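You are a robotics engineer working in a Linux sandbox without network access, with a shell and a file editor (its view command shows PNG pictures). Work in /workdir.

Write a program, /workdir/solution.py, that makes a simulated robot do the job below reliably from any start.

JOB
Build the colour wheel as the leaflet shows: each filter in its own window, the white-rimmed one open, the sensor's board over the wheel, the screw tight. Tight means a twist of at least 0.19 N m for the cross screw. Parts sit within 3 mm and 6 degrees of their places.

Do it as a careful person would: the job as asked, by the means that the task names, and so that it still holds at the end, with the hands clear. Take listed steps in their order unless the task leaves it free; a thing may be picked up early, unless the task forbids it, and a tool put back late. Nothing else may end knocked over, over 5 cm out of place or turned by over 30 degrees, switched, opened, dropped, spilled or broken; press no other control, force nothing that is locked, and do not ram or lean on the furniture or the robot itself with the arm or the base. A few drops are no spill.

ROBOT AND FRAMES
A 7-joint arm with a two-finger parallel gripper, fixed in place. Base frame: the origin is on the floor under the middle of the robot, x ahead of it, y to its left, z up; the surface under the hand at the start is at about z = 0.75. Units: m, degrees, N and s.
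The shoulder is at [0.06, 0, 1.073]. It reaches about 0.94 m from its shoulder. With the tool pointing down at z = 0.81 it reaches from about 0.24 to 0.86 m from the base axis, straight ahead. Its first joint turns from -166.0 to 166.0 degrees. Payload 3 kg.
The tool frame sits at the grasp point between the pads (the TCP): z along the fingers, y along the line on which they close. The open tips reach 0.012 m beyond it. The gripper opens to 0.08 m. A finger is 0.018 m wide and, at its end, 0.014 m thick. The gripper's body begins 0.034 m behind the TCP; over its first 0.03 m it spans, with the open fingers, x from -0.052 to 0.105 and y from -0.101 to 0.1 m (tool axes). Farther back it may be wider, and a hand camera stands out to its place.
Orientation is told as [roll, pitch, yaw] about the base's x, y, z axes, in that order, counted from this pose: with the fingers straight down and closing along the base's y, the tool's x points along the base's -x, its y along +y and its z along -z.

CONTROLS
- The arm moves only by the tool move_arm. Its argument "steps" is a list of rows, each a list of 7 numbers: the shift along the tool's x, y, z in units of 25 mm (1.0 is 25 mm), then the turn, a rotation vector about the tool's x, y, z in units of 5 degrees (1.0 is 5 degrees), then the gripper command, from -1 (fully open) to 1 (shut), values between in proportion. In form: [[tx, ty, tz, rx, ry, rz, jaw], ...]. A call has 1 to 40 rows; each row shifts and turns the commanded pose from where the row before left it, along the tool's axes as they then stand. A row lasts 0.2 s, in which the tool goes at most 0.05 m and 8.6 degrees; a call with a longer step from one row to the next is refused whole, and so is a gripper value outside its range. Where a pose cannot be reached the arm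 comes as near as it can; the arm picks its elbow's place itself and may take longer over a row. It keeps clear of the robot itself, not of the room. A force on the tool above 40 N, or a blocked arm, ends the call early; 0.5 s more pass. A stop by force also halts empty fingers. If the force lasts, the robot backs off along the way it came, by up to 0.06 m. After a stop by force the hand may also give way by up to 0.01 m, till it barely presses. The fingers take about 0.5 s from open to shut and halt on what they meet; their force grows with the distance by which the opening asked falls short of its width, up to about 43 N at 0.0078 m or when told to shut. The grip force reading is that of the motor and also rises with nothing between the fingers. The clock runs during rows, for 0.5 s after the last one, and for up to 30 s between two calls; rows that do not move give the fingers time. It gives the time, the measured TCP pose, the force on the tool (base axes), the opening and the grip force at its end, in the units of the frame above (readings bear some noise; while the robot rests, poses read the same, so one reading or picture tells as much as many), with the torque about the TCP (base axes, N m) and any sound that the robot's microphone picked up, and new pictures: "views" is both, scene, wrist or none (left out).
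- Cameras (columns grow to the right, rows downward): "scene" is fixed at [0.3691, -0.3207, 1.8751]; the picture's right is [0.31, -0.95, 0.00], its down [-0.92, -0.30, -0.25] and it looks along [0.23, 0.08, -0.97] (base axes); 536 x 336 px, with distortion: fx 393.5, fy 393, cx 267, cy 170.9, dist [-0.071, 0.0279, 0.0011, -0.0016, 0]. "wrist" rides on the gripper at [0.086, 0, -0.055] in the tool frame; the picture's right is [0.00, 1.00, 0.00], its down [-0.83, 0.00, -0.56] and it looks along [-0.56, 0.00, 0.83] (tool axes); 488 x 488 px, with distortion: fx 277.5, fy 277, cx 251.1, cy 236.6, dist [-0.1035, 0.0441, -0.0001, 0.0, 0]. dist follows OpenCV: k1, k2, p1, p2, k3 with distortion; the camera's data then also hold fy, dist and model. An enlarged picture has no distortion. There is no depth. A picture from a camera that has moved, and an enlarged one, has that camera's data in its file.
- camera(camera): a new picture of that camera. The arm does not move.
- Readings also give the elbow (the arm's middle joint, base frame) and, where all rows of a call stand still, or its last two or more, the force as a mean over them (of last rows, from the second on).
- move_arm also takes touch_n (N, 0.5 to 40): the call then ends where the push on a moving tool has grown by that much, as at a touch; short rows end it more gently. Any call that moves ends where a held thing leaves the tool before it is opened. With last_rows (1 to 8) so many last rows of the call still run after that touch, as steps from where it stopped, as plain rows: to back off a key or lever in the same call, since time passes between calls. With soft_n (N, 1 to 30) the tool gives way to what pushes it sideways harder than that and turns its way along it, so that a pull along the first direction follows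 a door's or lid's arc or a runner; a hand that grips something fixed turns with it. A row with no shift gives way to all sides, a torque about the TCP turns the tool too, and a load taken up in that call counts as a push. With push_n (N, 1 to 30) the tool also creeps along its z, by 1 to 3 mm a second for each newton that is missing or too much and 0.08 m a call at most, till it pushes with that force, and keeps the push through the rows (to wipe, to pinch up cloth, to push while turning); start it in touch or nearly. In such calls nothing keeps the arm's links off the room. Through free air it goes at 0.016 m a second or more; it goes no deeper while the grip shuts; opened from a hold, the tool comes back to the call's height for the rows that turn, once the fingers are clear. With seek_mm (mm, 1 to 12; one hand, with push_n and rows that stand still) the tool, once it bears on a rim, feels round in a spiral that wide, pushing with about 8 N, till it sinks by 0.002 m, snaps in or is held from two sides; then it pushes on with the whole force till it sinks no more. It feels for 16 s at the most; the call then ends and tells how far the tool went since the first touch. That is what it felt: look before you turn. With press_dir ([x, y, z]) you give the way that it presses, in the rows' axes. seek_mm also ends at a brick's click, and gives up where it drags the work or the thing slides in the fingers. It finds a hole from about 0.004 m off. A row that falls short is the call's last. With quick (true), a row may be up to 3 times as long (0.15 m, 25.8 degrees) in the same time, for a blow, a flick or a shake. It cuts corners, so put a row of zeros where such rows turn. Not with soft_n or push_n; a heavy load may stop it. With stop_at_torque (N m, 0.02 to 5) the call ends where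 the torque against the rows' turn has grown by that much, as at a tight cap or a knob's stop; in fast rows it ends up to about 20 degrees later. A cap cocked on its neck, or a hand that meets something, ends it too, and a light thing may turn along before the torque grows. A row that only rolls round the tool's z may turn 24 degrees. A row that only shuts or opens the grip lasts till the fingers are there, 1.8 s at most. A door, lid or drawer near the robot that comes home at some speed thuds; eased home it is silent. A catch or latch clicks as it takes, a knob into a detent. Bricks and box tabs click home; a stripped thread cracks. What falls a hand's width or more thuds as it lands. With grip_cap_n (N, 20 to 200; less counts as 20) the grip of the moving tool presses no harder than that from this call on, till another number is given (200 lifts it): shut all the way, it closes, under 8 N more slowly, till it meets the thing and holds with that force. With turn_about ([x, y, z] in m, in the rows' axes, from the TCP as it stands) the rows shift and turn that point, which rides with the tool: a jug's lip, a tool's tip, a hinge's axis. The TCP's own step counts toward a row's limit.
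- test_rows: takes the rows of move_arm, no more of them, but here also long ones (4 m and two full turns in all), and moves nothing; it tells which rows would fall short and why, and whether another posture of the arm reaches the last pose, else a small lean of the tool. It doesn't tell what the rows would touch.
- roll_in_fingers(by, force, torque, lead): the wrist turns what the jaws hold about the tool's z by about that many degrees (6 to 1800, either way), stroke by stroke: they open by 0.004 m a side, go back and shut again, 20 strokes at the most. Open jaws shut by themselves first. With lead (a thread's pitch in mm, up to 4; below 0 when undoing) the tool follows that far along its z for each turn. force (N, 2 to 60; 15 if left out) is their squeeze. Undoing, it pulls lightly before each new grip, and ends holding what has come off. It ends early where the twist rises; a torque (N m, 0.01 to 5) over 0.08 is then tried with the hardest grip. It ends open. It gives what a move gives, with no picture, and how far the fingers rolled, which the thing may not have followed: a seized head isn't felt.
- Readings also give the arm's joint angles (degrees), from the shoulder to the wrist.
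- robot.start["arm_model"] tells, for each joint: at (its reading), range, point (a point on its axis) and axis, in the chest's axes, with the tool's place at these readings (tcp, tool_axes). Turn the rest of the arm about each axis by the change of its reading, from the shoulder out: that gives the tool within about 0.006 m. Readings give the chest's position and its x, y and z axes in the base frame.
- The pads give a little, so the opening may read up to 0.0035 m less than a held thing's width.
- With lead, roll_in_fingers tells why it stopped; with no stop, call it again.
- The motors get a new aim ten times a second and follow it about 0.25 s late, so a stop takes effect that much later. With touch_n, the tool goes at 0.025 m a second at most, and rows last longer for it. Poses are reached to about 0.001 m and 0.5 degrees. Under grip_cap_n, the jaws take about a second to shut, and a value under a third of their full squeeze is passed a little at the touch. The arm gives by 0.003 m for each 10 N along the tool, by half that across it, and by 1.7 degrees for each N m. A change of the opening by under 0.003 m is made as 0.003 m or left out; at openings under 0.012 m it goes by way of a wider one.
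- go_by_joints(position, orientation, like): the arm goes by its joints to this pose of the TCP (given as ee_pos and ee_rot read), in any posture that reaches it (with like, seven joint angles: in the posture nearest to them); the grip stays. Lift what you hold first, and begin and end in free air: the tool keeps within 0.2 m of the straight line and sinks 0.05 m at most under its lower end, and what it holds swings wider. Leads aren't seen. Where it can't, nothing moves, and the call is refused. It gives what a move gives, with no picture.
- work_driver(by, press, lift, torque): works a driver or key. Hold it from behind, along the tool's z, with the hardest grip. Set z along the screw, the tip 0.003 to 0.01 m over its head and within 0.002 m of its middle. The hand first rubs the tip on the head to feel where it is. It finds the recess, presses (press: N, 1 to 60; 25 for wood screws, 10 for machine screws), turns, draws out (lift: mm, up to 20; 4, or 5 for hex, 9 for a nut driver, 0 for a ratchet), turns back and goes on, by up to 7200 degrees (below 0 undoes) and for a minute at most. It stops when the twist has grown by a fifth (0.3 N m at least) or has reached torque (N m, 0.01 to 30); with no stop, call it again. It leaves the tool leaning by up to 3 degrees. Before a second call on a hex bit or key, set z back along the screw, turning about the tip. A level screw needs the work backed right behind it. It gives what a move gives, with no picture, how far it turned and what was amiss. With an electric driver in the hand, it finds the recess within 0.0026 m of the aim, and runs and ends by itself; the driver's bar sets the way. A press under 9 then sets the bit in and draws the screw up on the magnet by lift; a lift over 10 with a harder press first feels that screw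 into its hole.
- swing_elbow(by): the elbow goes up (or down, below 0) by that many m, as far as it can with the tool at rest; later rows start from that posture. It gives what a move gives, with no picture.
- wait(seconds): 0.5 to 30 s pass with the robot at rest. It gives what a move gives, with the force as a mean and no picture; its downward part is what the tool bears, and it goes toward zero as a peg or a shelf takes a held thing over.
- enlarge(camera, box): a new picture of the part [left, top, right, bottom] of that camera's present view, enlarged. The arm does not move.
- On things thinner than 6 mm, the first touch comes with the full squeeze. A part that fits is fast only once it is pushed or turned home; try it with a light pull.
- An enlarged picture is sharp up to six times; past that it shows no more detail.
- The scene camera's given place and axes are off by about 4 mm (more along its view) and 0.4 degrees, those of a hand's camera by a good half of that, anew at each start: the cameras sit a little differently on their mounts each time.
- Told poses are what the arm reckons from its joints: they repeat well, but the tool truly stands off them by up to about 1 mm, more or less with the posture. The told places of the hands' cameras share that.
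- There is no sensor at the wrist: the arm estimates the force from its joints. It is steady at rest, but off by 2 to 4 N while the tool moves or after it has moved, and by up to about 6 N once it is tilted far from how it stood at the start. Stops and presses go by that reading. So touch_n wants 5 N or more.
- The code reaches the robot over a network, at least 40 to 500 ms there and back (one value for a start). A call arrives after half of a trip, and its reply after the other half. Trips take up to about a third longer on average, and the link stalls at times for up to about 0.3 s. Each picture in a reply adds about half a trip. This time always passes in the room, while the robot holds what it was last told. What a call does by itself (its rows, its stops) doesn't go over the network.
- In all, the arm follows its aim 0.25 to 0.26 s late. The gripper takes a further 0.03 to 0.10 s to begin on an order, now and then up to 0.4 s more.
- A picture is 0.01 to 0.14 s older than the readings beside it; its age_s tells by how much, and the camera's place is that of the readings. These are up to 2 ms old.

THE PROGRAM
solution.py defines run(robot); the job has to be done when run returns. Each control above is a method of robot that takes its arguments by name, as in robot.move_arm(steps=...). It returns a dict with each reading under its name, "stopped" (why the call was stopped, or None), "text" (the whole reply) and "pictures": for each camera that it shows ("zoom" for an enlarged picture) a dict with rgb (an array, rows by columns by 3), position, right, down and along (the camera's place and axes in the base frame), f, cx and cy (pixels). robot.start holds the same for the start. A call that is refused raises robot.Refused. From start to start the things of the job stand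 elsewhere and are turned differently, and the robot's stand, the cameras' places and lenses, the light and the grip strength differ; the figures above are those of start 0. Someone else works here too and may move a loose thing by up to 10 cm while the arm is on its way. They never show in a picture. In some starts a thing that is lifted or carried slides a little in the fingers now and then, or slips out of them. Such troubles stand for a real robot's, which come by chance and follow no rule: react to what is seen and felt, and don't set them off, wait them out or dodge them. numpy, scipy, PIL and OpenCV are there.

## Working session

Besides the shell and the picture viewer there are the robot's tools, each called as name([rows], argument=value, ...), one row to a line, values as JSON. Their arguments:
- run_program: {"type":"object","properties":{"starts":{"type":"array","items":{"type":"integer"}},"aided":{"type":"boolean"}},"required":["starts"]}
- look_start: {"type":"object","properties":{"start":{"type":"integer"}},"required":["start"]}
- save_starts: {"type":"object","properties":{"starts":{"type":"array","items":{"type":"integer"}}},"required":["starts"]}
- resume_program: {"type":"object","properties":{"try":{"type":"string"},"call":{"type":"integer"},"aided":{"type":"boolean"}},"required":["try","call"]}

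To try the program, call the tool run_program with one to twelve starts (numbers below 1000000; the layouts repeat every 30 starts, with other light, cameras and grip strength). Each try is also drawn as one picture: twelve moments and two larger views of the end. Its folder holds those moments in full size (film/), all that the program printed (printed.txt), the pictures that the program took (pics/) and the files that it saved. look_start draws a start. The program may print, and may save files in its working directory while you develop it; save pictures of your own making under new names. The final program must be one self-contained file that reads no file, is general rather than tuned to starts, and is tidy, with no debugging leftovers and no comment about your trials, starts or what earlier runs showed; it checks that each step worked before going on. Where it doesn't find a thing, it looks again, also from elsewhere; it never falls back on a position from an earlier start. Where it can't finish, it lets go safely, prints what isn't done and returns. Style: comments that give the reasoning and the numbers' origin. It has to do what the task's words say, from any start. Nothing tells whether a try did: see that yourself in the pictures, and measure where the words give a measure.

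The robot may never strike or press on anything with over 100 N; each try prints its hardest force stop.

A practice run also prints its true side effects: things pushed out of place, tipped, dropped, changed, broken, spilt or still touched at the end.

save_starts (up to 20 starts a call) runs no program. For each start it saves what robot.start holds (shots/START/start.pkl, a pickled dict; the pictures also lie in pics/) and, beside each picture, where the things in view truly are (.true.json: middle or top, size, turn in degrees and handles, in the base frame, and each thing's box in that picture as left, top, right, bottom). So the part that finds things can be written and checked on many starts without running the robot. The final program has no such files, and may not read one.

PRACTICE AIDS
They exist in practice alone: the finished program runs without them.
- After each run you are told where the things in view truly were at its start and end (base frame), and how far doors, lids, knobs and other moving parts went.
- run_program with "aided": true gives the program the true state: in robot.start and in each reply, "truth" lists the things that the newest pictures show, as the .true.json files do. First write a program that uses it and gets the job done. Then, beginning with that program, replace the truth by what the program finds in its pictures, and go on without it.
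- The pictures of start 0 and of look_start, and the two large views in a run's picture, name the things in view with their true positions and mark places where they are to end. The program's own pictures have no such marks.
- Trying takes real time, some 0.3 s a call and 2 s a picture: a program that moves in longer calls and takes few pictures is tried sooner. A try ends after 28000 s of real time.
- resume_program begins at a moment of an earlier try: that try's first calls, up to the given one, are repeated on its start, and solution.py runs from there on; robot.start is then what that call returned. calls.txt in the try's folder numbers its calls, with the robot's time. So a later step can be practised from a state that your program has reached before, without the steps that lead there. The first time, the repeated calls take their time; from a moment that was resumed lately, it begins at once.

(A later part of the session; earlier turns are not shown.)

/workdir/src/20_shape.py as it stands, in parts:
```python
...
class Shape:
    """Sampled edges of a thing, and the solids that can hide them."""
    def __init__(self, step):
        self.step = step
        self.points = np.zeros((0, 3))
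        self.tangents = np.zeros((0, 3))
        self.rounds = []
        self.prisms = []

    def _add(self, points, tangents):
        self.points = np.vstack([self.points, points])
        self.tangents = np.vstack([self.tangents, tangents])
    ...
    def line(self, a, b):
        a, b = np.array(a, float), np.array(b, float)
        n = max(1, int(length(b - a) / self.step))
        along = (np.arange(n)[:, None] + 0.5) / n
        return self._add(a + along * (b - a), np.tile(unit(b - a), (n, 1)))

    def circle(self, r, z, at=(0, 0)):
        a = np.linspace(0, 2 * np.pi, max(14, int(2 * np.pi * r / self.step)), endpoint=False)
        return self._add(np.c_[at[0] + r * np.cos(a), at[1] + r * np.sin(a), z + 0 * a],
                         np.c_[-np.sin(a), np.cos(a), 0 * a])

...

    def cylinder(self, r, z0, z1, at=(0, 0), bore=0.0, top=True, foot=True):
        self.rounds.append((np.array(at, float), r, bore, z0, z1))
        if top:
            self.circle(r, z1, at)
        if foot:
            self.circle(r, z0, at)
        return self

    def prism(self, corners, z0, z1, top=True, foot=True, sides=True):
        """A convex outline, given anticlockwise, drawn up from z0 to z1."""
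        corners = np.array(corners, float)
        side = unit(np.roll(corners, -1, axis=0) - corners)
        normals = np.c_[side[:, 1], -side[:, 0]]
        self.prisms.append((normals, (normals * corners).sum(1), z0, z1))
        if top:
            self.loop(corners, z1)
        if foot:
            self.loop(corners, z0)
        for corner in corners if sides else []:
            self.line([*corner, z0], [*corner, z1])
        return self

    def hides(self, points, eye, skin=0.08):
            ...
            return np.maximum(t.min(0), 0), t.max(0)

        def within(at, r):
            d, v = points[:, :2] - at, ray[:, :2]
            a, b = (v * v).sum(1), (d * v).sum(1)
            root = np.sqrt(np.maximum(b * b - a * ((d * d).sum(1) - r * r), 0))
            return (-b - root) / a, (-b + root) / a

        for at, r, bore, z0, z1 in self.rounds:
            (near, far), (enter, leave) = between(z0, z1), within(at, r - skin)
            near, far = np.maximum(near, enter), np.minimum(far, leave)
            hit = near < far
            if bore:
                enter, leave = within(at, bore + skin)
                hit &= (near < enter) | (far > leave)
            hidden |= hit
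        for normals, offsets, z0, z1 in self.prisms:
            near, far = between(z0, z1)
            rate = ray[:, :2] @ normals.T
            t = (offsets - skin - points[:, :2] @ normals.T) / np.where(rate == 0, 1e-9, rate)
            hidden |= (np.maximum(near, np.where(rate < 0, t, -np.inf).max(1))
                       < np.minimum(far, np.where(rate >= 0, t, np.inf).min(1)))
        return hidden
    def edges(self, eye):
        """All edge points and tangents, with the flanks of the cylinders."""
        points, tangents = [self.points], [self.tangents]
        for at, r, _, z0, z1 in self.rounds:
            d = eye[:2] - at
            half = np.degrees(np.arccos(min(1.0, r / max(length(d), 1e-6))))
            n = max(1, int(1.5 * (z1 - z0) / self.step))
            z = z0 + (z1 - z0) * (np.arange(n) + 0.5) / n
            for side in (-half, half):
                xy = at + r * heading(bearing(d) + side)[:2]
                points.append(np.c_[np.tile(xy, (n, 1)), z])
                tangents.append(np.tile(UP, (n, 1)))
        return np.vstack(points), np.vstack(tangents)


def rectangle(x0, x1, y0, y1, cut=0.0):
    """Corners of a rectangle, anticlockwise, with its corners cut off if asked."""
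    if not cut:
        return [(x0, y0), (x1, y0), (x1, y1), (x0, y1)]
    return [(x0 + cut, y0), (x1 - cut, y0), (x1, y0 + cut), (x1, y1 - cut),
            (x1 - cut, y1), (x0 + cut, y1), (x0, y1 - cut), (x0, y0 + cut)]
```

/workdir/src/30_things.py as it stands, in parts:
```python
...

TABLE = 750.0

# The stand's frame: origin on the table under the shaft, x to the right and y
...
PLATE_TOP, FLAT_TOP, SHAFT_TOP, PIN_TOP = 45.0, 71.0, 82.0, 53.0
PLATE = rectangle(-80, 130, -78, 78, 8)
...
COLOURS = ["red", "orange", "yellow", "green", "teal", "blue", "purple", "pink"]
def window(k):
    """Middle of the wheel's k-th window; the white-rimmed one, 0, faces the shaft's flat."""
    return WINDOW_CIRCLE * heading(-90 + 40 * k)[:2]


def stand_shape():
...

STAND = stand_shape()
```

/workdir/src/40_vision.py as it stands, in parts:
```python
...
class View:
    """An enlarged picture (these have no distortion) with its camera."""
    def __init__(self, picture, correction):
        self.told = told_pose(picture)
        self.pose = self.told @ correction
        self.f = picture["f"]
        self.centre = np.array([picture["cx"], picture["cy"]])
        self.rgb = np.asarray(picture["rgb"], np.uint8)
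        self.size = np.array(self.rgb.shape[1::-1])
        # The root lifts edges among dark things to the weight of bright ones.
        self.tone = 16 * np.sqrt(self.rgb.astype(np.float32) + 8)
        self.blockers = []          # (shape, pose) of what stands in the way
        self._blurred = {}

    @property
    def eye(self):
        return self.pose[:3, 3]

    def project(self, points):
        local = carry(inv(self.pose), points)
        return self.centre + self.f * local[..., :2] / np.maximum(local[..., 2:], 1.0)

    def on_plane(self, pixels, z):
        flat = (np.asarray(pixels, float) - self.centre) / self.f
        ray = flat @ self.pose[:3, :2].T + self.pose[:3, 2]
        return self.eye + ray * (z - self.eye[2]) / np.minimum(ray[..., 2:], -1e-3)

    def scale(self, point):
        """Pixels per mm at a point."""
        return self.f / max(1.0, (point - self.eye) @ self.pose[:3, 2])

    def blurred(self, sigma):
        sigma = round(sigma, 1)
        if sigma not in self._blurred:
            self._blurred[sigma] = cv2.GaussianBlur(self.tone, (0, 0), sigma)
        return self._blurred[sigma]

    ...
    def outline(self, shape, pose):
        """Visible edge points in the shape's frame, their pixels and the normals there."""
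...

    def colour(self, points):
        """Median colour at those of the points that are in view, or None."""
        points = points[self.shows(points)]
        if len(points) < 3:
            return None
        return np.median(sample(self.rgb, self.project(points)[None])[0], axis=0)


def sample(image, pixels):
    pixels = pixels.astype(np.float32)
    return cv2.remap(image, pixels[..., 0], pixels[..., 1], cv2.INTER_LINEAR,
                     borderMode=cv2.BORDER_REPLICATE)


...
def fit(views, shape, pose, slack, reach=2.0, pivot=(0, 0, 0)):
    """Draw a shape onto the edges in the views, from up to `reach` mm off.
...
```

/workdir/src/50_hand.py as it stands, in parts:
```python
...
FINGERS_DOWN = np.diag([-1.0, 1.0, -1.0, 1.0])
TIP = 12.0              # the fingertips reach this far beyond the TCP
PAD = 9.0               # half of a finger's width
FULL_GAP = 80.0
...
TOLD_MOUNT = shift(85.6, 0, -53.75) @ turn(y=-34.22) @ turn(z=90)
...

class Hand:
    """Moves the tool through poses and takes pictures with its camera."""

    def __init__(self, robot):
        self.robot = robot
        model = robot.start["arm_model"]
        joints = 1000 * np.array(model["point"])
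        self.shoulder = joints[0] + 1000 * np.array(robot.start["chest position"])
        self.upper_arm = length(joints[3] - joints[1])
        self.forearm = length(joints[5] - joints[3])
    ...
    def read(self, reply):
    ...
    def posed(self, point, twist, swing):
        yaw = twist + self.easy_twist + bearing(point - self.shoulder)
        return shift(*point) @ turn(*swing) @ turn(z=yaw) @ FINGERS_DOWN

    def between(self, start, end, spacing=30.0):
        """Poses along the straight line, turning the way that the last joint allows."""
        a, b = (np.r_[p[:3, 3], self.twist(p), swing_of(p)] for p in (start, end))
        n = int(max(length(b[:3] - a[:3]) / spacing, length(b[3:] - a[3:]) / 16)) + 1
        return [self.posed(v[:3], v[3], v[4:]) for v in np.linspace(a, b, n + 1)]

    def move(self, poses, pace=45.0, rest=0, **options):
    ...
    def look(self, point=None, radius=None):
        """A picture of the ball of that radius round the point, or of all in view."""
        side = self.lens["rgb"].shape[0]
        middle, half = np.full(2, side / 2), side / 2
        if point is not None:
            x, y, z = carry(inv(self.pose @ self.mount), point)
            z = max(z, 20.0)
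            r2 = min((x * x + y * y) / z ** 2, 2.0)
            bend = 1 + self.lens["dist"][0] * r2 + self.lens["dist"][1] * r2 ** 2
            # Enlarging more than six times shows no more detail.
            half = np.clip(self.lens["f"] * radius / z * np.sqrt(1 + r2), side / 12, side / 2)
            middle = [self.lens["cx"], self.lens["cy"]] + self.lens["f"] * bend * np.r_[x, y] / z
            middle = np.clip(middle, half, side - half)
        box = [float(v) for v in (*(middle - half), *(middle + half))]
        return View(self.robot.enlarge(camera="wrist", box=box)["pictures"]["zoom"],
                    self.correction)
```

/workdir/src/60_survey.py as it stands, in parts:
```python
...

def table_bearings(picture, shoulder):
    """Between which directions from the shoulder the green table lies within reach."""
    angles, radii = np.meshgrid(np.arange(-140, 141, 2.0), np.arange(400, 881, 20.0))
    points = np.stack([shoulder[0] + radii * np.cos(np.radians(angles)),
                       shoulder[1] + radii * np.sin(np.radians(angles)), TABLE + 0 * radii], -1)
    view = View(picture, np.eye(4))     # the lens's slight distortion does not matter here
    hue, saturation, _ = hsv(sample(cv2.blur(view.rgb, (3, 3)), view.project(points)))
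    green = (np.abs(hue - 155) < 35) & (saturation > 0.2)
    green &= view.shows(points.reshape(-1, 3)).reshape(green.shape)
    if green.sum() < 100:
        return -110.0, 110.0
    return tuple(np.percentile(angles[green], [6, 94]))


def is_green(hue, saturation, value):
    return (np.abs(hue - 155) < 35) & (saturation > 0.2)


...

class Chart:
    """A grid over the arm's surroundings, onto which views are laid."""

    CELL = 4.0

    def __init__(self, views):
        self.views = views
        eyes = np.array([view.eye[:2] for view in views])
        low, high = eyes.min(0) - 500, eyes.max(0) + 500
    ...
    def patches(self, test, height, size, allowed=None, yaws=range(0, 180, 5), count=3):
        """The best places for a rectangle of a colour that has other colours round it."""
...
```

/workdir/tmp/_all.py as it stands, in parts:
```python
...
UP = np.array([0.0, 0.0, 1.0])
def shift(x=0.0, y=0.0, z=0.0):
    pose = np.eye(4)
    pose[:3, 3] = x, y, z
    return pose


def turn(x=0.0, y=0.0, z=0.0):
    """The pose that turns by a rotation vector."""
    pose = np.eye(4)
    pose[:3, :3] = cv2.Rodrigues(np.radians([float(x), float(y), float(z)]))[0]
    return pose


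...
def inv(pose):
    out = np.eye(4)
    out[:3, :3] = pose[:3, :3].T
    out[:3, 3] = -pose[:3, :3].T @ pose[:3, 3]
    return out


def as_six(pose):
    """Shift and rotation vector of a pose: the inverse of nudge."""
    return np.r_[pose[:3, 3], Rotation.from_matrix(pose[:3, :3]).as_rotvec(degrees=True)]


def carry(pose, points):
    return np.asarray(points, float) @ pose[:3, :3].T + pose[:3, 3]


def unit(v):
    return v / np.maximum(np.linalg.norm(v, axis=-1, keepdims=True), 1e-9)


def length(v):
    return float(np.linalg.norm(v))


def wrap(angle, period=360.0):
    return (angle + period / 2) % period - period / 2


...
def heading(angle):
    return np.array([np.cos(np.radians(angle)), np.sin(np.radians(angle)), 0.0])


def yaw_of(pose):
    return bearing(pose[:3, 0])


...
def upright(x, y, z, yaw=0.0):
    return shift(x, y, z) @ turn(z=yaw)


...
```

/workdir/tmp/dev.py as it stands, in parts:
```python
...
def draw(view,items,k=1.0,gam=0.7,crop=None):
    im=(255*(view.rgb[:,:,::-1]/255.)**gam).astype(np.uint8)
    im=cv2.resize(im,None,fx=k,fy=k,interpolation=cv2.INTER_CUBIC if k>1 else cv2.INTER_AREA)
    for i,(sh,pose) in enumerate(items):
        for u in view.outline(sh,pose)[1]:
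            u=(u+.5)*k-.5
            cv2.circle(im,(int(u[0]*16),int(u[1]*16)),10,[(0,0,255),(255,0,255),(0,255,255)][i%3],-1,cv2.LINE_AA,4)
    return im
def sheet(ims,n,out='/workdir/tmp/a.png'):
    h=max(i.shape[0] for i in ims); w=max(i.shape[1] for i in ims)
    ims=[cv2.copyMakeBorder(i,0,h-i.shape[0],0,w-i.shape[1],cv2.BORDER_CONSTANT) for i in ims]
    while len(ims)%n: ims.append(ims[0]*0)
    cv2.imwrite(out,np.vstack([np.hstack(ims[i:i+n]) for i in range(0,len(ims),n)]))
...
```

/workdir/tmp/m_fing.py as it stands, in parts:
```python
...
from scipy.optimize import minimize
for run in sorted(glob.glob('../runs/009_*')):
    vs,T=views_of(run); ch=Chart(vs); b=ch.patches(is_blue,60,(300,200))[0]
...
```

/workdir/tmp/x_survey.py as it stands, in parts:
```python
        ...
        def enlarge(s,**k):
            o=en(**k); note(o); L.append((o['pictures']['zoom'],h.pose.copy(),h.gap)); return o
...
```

View /workdir/tmp/a.png

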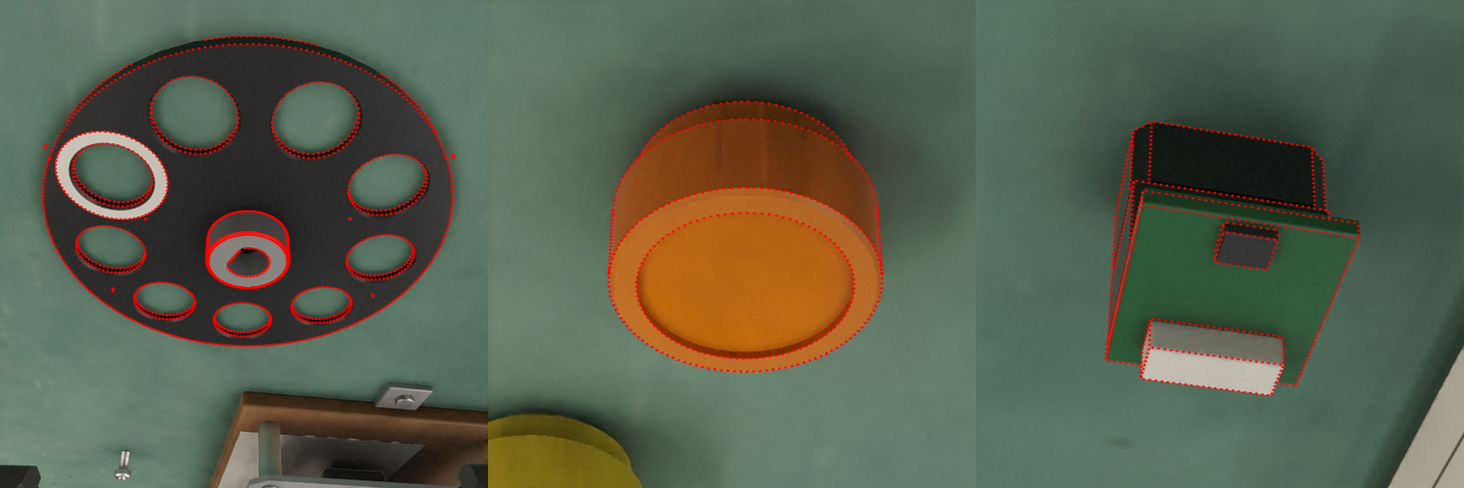

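```bash
cd /workdir; python3 - <<'E'
s=open('src/20_shape.py').read()
s=s.replace('''    def cylinder(self, r, z0, z1, at=(0, 0), bore=0.0, top=True, foot=True):
        self.rounds.append((np.array(at, float), r, bore, z0, z1))
''','''    def cylinder(self, r, z0, z1, at=(0, 0), bores=(), top=True, foot=True):
        """An upright cylinder; each bore through it is a radius and a place."""
        self.rounds.append((np.array(at, float), r, bores, z0, z1))
''')
s=s.replace('''for at, r, bore, z0, z1 in self.rounds:
            (near''','''for at, r, bores, z0, z1 in self.rounds:
            (near''').replace('''            if bore:
                enter, leave = within(at, bore + skin)
''','''            for bore, middle in bores:
                enter, leave = within(middle, bore + skin)
''')
s=s.replace('''        return np.vstack(points), np.vstack(tangents)

''','''        return np.vstack(points), np.vstack(tangents)

    def distance(self, points):
        """How far each point is from the solids, at least; below zero inside them."""
        xy, z = points[:, :2], points[:, 2]
        solids = [(np.hypot(*(xy - at).T) - r, z0, z1) for at, r, _, z0, z1 in self.rounds]
        solids += [((normals @ xy.T - offsets[:, None]).max(0), z0, z1)
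                   for normals, offsets, z0, z1 in self.prisms]
        return np.min([np.maximum(aside, np.maximum(z0 - z, z - z1))
                       for aside, z0, z1 in solids], axis=0)

''')
s=s.replace('''        self.prisms = []

''','''        self.prisms = []
        self.hulls = []         # the corners of each solid

''',1)
s=s.replace('''r, bores, z0, z1))
''','''r, bores, z0, z1))
        self.hulls.append(np.array([[*(at + r * heading(a)[:2]), z]
                                    for a in range(0, 360, 20) for z in (z0, z1)]))
''').replace('''.sum(1), z0, z1))
''','''.sum(1), z0, z1))
        self.hulls.append(np.array([[*corner, z] for corner in corners for z in (z0, z1)]))
''')
s=s.replace('''    def circle(self, r, z, at=(0, 0)):
        a = np.linspace(0, 2 * np.pi, max(14, int(2 * np.pi * r / self.step)), endpoint=False)
''','''    def circle(self, r, z, at=(0, 0), arc=(0, 360)):
        a = np.linspace(*np.radians(arc), max(14, int(2 * np.pi * r / self.step)), endpoint=False)
''')
s+='''def ring(r, z, at=(0, 0)):
    """Twelve points on a level circle."""
    return np.array([r * heading(a) + [*at, z] for a in range(15, 360, 30)])


'''
open('src/20_shape.py','w').write(s)

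s=open('src/30_things.py').read()
s=s[:s.index('STAND = stand_shape()')]
s=s.replace('''TABLE = 750.0
''','''TABLE = 750.0
''')
s+='''def wheel_shape():
    bores = [(12.3, window(k)) for k in range(9)]
    shape = Shape(2.0).cylinder(69, 0, 4, bores=bores).circle(17.05, 4.1, window(0))
    for r, at in bores:
        shape.circle(r, 3.1, at).circle(r, 1.0, at)
    shape.step = 1.0
    shape.cylinder(14, 4.6, 14.5).cylinder(13.5, 14.5, 15, foot=False)
    return shape.circle(7.3, 15, arc=(-45, 225)).line([-4.5, -5.4, 15], [4.5, -5.4, 15])


def spacer_shape():
    shape = Shape(0.9).cylinder(12, 0.5, 11.5, bores=[(7.8, (0, 0))])
    shape.cylinder(11.5, 11.5, 12, bores=[(8.3, (0, 0))], foot=False)
    return shape.circle(8.3, 12).circle(7.3, 11).circle(7.3, 1)


def fan_shape():
    shape = Shape(1.2).prism(rectangle(-20.5, 20.5, -20.5, 20.5, 2), 0, 15, foot=True)
    for at in rectangle(-16, 16, -16, 16):
        shape.circle(2.1, 15, at)
    return shape.circle(17.3, 15).circle(7, 14.5)


def sensor_shape():
    """The origin is between its two pin holes; the board overhangs towards -x."""
    shape = Shape(0.9).prism(rectangle(-9, 9, -12, 12, 2), 0, 10.4, top=False, foot=True)
    shape.prism(rectangle(-8.85, 8.85, -11.9, 11.9), 10.4, 21.8, top=False, foot=True)
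    shape.prism(rectangle(-18.25, 8.95, -12, 12), 21.8, 23.6, foot=True)
    shape.prism(rectangle(0, 6.05, -8, 8), 23.6, 27.9, foot=True)
    return shape.prism(rectangle(-17.6, -12.65, -3, 3), 23.6, 25, foot=True)


def box(x, y, z):
    return Shape(3.0).prism(rectangle(-x / 2, x / 2, -y / 2, y / 2), 0, z, foot=True)


STAND = stand_shape()
# The board with its two tabs, and the space between it and the plate.
FOOT = (Shape(3.0).prism(rectangle(-90, 140, -85, 85), 0, 10).prism(PLATE, 10, PLATE_TOP - 3)
        .prism(rectangle(-112, 162, -12, 12), 0, 6))
HOLDER = box(52, 40, 16)
TOOL_BLOCK = box(105, 70, 70).cylinder(16, 90, 196)     # with the screwdriver's handle
BIN = box(300, 200, 150)
LEAFLET = Shape(5.0).prism(rectangle(-210, 210, 0, 323), -4, 0, sides=False)
LEAFLET_SLOPE = shift(z=2) @ turn(x=55)


def hsv(rgb):
    """Hue in degrees, saturation and value from 0 to 1."""
    rgb = np.asarray(rgb, np.float32) / 255
    out = cv2.cvtColor(rgb.reshape(1, -1, 3), cv2.COLOR_RGB2HSV).reshape(rgb.shape)
    return out[..., 0], out[..., 1], out[..., 2]


def coloured(middle, spread, least, most=1.0):
    """A test for a range of hue and of saturation."""
    return lambda hue, saturation, value: ((np.abs(wrap(hue - middle)) < spread) & (value > 0.06)
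                                           & (saturation > least) & (saturation <= most))


def is_pale(hue, saturation, value):
    # Glare makes the green table pale too, so greenish things must be nearly grey.
    return (saturation < np.where(np.abs(hue - 155) < 45, 0.17, 0.33)) & (value > 0.2)


def is_dark(hue, saturation, value):
    return (value < 0.15) | ((value < 0.45) & (saturation < 0.3))


is_table = coloured(155, 35, 0.2)
is_wood = coloured(26, 16, 0.35)
is_brass = coloured(45, 18, 0.35)
is_board = coloured(140, 35, 0.25)
FILTER_TESTS = {"red": coloured(358, 13, 0.55), "orange": coloured(27, 13, 0.5),
                "yellow": coloured(54, 14, 0.5), "green": coloured(125, 20, 0.45),
                "teal": coloured(180, 17, 0.55), "blue": coloured(227, 20, 0.5),
                "purple": coloured(275, 22, 0.45), "pink": coloured(329, 22, 0.2, 0.7)}


class Part:
    """A part: how it looks, where it is gripped and where it goes.

    paint: points on it, each group with the test that its colour passes.
    width, tips: it is gripped across this width (along its y), with the
        fingertips this high above its foot.
    seat: its place in the stand's frame.
    entry, clear: how far above the seat it can first catch on something, and
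        from where on it is free to move sideways.
    period: the turn after which it fits again; 0 if it is round.
    """

    def __init__(self, name, shape, paint, width, tips, seat, entry, clear, period=0):
        self.name, self.shape, self.paint = name, shape, paint
        self.width, self.tips, self.period = width, tips, period
        self.seat, self.entry, self.clear = shift(*seat), entry, clear
        self.corners = np.vstack(shape.hulls)
        self.height = self.corners[:, 2].max()
        self.radius = np.hypot(*self.corners[:, :2].T).max()
        self.middle = UP * self.height / 2


SPACER = Part("shaft spacer", spacer_shape(), [(ring(10, 12), is_pale)],
              width=24, tips=2.5, seat=(0, 0, PLATE_TOP), entry=26, clear=37)
WHEEL = Part("wheel disc", wheel_shape(),
             [(ring(30, 4), is_dark), (ring(15, 4, window(0)), is_pale)],
             width=28, tips=6, seat=(0, 0, 57), entry=14, clear=25, period=360)
FILTER_SHAPE = Shape(0.9).cylinder(14, 6, 15.5).cylinder(12, 1.2, 6, top=False).circle(11.15, 16)
FILTERS = {colour: Part(colour + " filter", FILTER_SHAPE, [(ring(7, 15.6), FILTER_TESTS[colour])],
                        width=28, tips=7.5, seat=(*window(k + 1), 55), entry=6, clear=17)
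           for k, colour in enumerate(COLOURS)}
DISC = Part("retaining disc",
            Shape(1.2).cylinder(38.5, 0, 1.5).cylinder(12, 1.7, 11)
            .cylinder(11.5, 11, 11.5, foot=False).circle(4.45, 11.5),
            [(ring(27, 1.5), is_pale), (ring(8, 11.5), is_brass)],
            width=24, tips=3.5, seat=(0, 0, 72), entry=10, clear=10)
SCREW = Part("cross screw",
             Shape(0.4).cylinder(5.5, 13.9, 16.8).cylinder(3, 1.2, 13.9, top=False).circle(4.4, 18),
             [(ring(3.8, 18), is_pale)],
             width=11, tips=12, seat=(0, 0, 69.6), entry=13.9, clear=13.9)
FAN = Part("cooling fan", fan_shape(), [(ring(19, 15), is_dark), (ring(4, 15), is_pale)],
           width=41, tips=3.5, seat=(103, 50, PLATE_TOP), entry=8, clear=8, period=90)
SENSOR = Part("home sensor", sensor_shape(),
              [(ring(1.5, 28, (3, 0)), is_pale), (ring(2.5, 23.6, (-9, 0)), is_board)],
              width=24, tips=8, seat=(85, -8, PLATE_TOP), entry=8, clear=8, period=360)
# The leaflet's steps 2 to 8.
PARTS = [SPACER, WHEEL,
         *(FILTERS[colour] for colour in ("green", "yellow", "orange", "red")),
         *(FILTERS[colour] for colour in ("pink", "purple", "blue", "teal")),
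         DISC, SCREW, FAN, SENSOR]


'''
open('src/30_things.py','w').write(s)

s=open('src/40_vision.py').read()
s=s.replace('''        self._blurred = {}

''','''        self.open = np.pad(np.ones(self.size[::-1] - 4, bool), 2)   # pixels that show the room
        self._blurred = {}

''',1)
s=s.replace('''    def colour(self, points):''','''    def silhouette(self, shape, pose):
        mask = np.zeros(self.open.shape, np.uint8)
        for corners in shape.hulls:
            pixels = self.project(carry(pose, corners)).clip(-9000, 9000)
            cv2.fillConvexPoly(mask, cv2.convexHull((8 * pixels).astype(np.int32)), 1, shift=3)
        return mask.view(bool)

    def colour(self, points):''')
s+='''def search(view, shape, poses, offsets, step, count=3):
    """Try the poses at all the offsets, which lie `step` mm apart, and give the best.

    A pose scores by how well the picture's edges run along the shape's own.
    """
    sigma = max(0.8, 0.5 * step * view.scale(poses[0][:3, 3]))
    dx, dy = (cv2.Sobel(view.blurred(sigma), cv2.CV_32F, *order) * sigma / 8
              for order in ((1, 0), (0, 1)))
    # Edge directions as doubled angles, so that dark to light equals light to dark.
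    strength = (dx * dx + dy * dy).mean(2)
    field = np.dstack([(dx * dx - dy * dy).mean(2), 2 * (dx * dy).mean(2)])
    field /= ((strength + 16) ** 0.8)[..., None]
    scored = []
    for pose in poses:
        points, _, normals = view.outline(shape, pose)
        if len(points) < 20:
            continue
        some = np.linspace(0, len(points) - 1, min(len(points), 200)).astype(int)
        (nx, ny), points = normals[some].T, carry(pose, points[some])
        met = sample(field, view.project(points + offsets[:, None]).clip(-9, 9999))
        score = (met[..., 0] * (nx * nx - ny * ny) + met[..., 1] * 2 * nx * ny).mean(1)
        for _ in range(count):
            best = score.argmax()
            scored.append((score[best], shift(*offsets[best]) @ pose))
            score[np.linalg.norm(offsets - offsets[best], axis=1) < 2.5 * step] = -9
    return [pose for _, pose in sorted(scored, key=lambda item: -item[0])[:count]]


def grid(span, step, axes=np.eye(3)[:2]):
    """Offsets of up to `span` along each of the axes."""
    ticks = step * np.arange(-int(span / step), int(span / step) + 1)
    return np.array(list(itertools.product(ticks, repeat=len(axes)))) @ axes


'''
open('src/40_vision.py','w').write(s)

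s=open('src/50_hand.py').read()
s=s.replace("TIP = 12.0   ","TIP = 11.5   ")
s=s.replace('''class Hand:
''','''def finger_boxes(gap):
    """x, y and z ranges in the tool's frame: the pads, and the fingers that splay behind them."""
    return [(x, sorted(side * (gap / 2 + np.array(y))), z) for side in (-1, 1)
            for x, y, z in [((-PAD, PAD), (0, 14.5), (-3.4, TIP)), ((-10, 10), (8, 21), (-14, -3.4)),
                            ((-11, 11), (14, 27), (-26, -14)), ((-11, 11), (8, 27), (-36, -26))]]


PALM = ((-21, 21), (-102, 102), (-100, -34))
BODY_BOXES = [PALM,
              ((-30, 30), (-100, 100), (-115, -65)),
              ((-52, -25), (-18, 18), (-88, -46)),      # the box opposite the camera
              ((73, 106), (-15, 15), (-86, -49)),       # the camera
              ((30, 73), (-6, 6), (-100, -68))]         # its bracket


def boxes_shape(boxes):
    shape = Shape(5.0)
    for x, y, z in boxes:
        shape.prism(rectangle(*x, *y), *z, top=False, sides=False)
    return shape


def boxes_cloud(boxes, spacing):
    """Points on the boxes' faces."""
    clouds = []
    for ranges in boxes:
        ticks = [np.linspace(a, b, int((b - a) / spacing) + 2) for a, b in ranges]
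        points = np.stack(np.meshgrid(*ticks), -1).reshape(-1, 3)
        clouds.append(points[((points == points[0]) | (points == points[-1])).any(1)])
    return np.vstack(clouds)


def open_pads():
    """The edges of the fully opened pads that face the camera."""
    shape = Shape(0.5)
    for side in (-1, 1):
        inner, outer, heel = side * (FULL_GAP / 2 + np.array([1.5, 9.3, 8.4]))
        for x, z in [(8.9, TIP), (8.9, -3.4), (-8.9, -3.4)]:
            shape.line([x, inner, z], [x, heel, z])
        shape.line([8.9, outer, TIP], [8.9, outer, -3.4]).line([3, heel, -3.4], [-8.9, heel, -3.4])
    return shape


class Hand:
''')
s=s[:s.index("        box = [float")]+'''        frame = [float(v) for v in (*(middle - half), *(middle + half))]
        view = View(self.robot.enlarge(camera="wrist", box=frame)["pictures"]["zoom"],
                    self.correction)
        own = boxes_shape(finger_boxes(self.gap) + [((-21, 21), (-102, 102), (-70, -34))])
        view.blockers.append((own, self.tool_in(view)))
        # The margin covers the camera's misplacement, some 3 mm, before it is calibrated.
        view.open &= ~ndimage.binary_dilation(view.silhouette(own, self.tool_in(view)),
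                                              iterations=14)
        return view

    def tool_in(self, view):
        """The tool's pose at the time of a picture."""
        return view.pose @ inv(self.mount)


'''
s=s.replace('''        return [self.posed(v[:3], v[3], v[4:]) for v in np.linspace(a, b, n + 1)]
''','''        path = np.linspace(a, b, n + 1)
        out = path[:, :2] - self.shoulder[:2]
        radii = np.linalg.norm(out, axis=1, keepdims=True)
        # The line is bent outwards where it would pass close by the robot's own column.
        path[:, :2] += unit(out) * np.maximum(0, min(400, radii[0, 0], radii[-1, 0]) - radii)
        return [self.posed(v[:3], v[3], v[4:]) for v in path]
''')
open('src/50_hand.py','w').write(s)

s=open('src/60_survey.py').read()
s=s[:s.index('def hsv')]+s[s.index('def table_bearings'):s.index('def is_green')]+s[s.index('class Chart'):]
s=s.replace('''    hue, saturation, _ = hsv(sample(cv2.blur(view.rgb, (3, 3)), view.project(points)))
    green = (np.abs(hue - 155) < 35) & (saturation > 0.2)
''','''    green = is_table(*hsv(sample(cv2.blur(view.rgb, (3, 3)), view.project(points))))
''')
s=s.rstrip()+'''

    def table(self):
        """The outline of the table's top, as far as it was seen."""
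        green = ndimage.binary_opening(self.share(is_table, 0) > 0.6, iterations=4)
        labels, _ = ndimage.label(green)
        sizes = np.bincount(labels[green], minlength=2)
        large = green & (sizes[labels] > 0.2 * sizes.max())
        return cv2.convexHull(self.xy[large].astype(np.float32))

    def stand(self):
        fits = [fit(self.views, STAND, pose @ turn(z=half) @ shift(-25), [20, 20, 3, 0, 0, 8],
                    reach=8, pivot=(25, 0, PLATE_TOP))
                for pose in self.patches(is_pale, PLATE_TOP, (210, 156)) for half in (0, 180)]
        pose, share = max(fits, key=lambda item: item[1], default=(None, 0))
        return pose if share > 0.6 else None    # turned the wrong way, half the edges still fit

    def leaflet(self, stand):
        """Its foot is a pale strip somewhere behind the stand."""
        def behind(xy):
            return (np.abs((xy - stand[:2, 3]) @ stand[:2, :2] - [25, 280]) < [300, 170]).all(-1)

        fits = [fit(self.views, LEAFLET, foot @ shift(y=-22) @ LEAFLET_SLOPE, [15, 5, 8, 1, 2, 2], 8)
                for foot in self.patches(is_pale, 12, (420, 30), behind,
                                         yaw_of(stand) + np.arange(-30, 31, 2.0))]
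        return max(fits, key=lambda item: item[1], default=(None, 0))[0]

    def solid(self, shape, test, size):
        """Where a tall thing of one colour stands: its silhouette covers that colour best."""
        gains = [(2.0 * test(*hsv(view.rgb)) - 1) * view.open for view in self.views]

        def cover(x, y, arc):       # the yaw is counted in mm along the thing's end
            pose = upright(x, y, TABLE, np.degrees(2 * arc / size[0]))
            return sum(gain[view.silhouette(shape, pose)].sum()
                       for view, gain in zip(self.views, gains)
                       if carry(inv(view.pose) @ pose, shape.hulls[0])[:, 2].min() > 100), pose

        def climb(place, steps):
            best = cover(*place)
            for step in steps:
                moving = True
                while moving:
                    moving = False
                    for move in step * np.vstack([np.eye(3), -np.eye(3)]):
                        trial = cover(*(place + move))
                        if trial[0] > best[0]:
                            best, place, moving = trial, place + move, True
            return *best, place

        starts = [climb(np.r_[pose[:2, 3], np.radians(yaw) * size[0] / 2], [30, 12])
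                  for pose in self.patches(test, size[2] / 2, size[:2], yaws=range(0, 180, 30),
                                           count=4) for yaw in (0, 60, 120)]
        if not starts:
            return None
        score, pose, _ = climb(max(starts, key=lambda item: item[0])[2], [6, 3, 1.5])
        return pose if score > 0 else None


class Blob:
    """Something small that lies on the table: its place, its width and its pixels' colours."""

    def __init__(self, place, size, colours, range_):
        self.place, self.size, self.range = place, size, range_
        self.colours = hsv(colours)

    def unlike(self, part):
        """About 0 if the blob has the part's size and colours, 1 and more if it hasn't."""
        share = [np.mean(test(*self.colours)) for _, test in part.paint]
        if part is SENSOR:      # from the side, its black body shows more than its board
            share.insert(0, min(np.mean(is_dark(*self.colours)) * 2, share[1] * 3))
        width = 2 * np.sqrt(part.radius * (0.8 * part.radius + 0.3 * part.height))
        return 2 * abs(np.log(self.size / width)) + 3 * max(0.0, 0.5 - share[0])


def find_blobs(view, table, known):
    """What differs from the table in a view, leaving out the known things."""
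    free = np.zeros(view.open.shape, np.uint8)
    pixels = np.stack(np.meshgrid(*map(np.arange, view.size)), -1)
    ground = view.on_plane(pixels, TABLE).reshape(-1, 3)
    top = Shape(1e3).prism(table[:, 0], 0, 2 * TABLE)
    free = view.open & (top.distance(ground) < -4).reshape(free.shape)
    for shape, pose in known:
        if carry(inv(view.pose) @ pose, np.vstack(shape.hulls))[:, 2].max() > 50:
            free &= ~ndimage.binary_dilation(view.silhouette(shape, pose), iterations=3)
    green = free & is_table(*hsv(view.rgb))
    if green.sum() < 500:
        return []
    # In logarithms a shadow shifts all three channels alike and leaves the tint as it was.
    logs = np.log(cv2.GaussianBlur(view.rgb.astype(np.float32), (0, 0), 0.8) + 10)
    backdrop = np.median(logs[green], axis=0)
    for _ in range(2):
        change = logs - backdrop
        light = change.mean(2)
        odd = (np.linalg.norm(change - light[..., None], axis=2) > 0.13) | (light > 0.4)
        odd |= light < -0.75
        bare = (green & ~ndimage.binary_dilation(odd, iterations=2)).astype(np.float32)
        backdrop = backdrop + (cv2.blur(change * bare[..., None], (61, 61))
                               / (cv2.blur(bare, (61, 61))[..., None] + 0.02))
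    odd = ndimage.binary_opening(odd & free, np.ones((2, 2)))
    labels, count = ndimage.label(ndimage.binary_fill_holes(
        ndimage.binary_closing(odd, iterations=2)))
    blobs = []
    for label in range(1, count + 1):
        inside = labels == label
        place = view.on_plane(pixels[inside].mean(0), TABLE + 9)
        slant = unit(place - view.eye) @ view.pose[:3, 2]
        size = 2 * np.sqrt(inside.sum() * slant / np.pi) / view.scale(place)
        if 6 < size < 180 and (inside & odd).sum() > 8:
            blobs.append(Blob(place - 9 * UP, size, view.rgb[inside & odd],
                              length(place - view.eye)))
    return blobs


'''
open('src/60_survey.py','w').write(s)
E
cat > tmp/t_fix.py <<'E'
from dev import *
import time
def views_of(run):
    L,T,sc=pickle.load(open(run+'/survey.pkl','rb')); vs=[]
    for c,p,g in L[:-1]:
        v=View(c,np.eye(4)); own=boxes_shape(finger_boxes(g)+[((-21,21),(-102,102),(-70,-34))]); t=v.pose@inv(TOLD_MOUNT)
        v.blockers=[(own,t)]; v.open&=~ndimage.binary_dilation(v.silhouette(own,t),iterations=14); vs.append(v)
    return vs,T
if __name__=='__main__':
  ims=[]
  for run in sorted(glob.glob('../runs/009_*')):
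    vs,T=views_of(run); t=time.time(); ch=Chart(vs)
    S=ch.stand(); tb=ch.table(); lf=ch.leaflet(S); bl=ch.solid(TOOL_BLOCK,is_wood,(105,70,70)); bn=ch.solid(BIN,is_blue,(300,200,150)); ho=ch.patches(is_wood,10,(52,40))[0]
    print(time.time()-t,bl[:2,3]-1000*np.array(T['cross screwdriver']['centre'][:2]),as_six(inv(S)@lf))
    items=[(STAND,S),(LEAFLET,lf),(TOOL_BLOCK,bl),(HOLDER,ho),(BIN,bn),(FOOT,S)]
    B=sum([find_blobs(v,tb,items) for v in vs],[])
    tp={p.name:1000*np.array(T[p.name]['centre'][:2]) for p in PARTS}
    for p in PARTS:
        own=[round(float(b.unlike(p)),1) for b in B if length(b.place[:2]-tp[p.name])<15]; oth=min(b.unlike(p) for b in B if length(b.place[:2]-tp[p.name])>15+p.radius)
        print(p.name[:6],own,round(oth,1),end='; ')
    print('\n false',[(b.place[:2].round(),round(b.size)) for b in B if min(length(b.place[:2]-tp[p.name])-p.radius for p in PARTS)>10])
    ims+=[draw(vs[i],items,1,.8)[200:] for i in np.argsort([length(v.eye-bn[:3,3]) for v in vs])[:1]]
  sheet(ims,3)
E
cd tmp; python3 t_fix.py
```

```text
Traceback (most recent call last):
  File "/workdir/tmp/t_fix.py", line 13, in <module>
    S=ch.stand(); tb=ch.table(); lf=ch.leaflet(S); bl=ch.solid(TOOL_BLOCK,is_wood,(105,70,70)); bn=ch.solid(BIN,is_blue,(300,200,150)); ho=ch.patches(is_wood,10,(52,40))[0]
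                                                                                                                ^^^^^^^
NameError: name 'is_blue' is not defined. Did you mean: 'is_table'?
```

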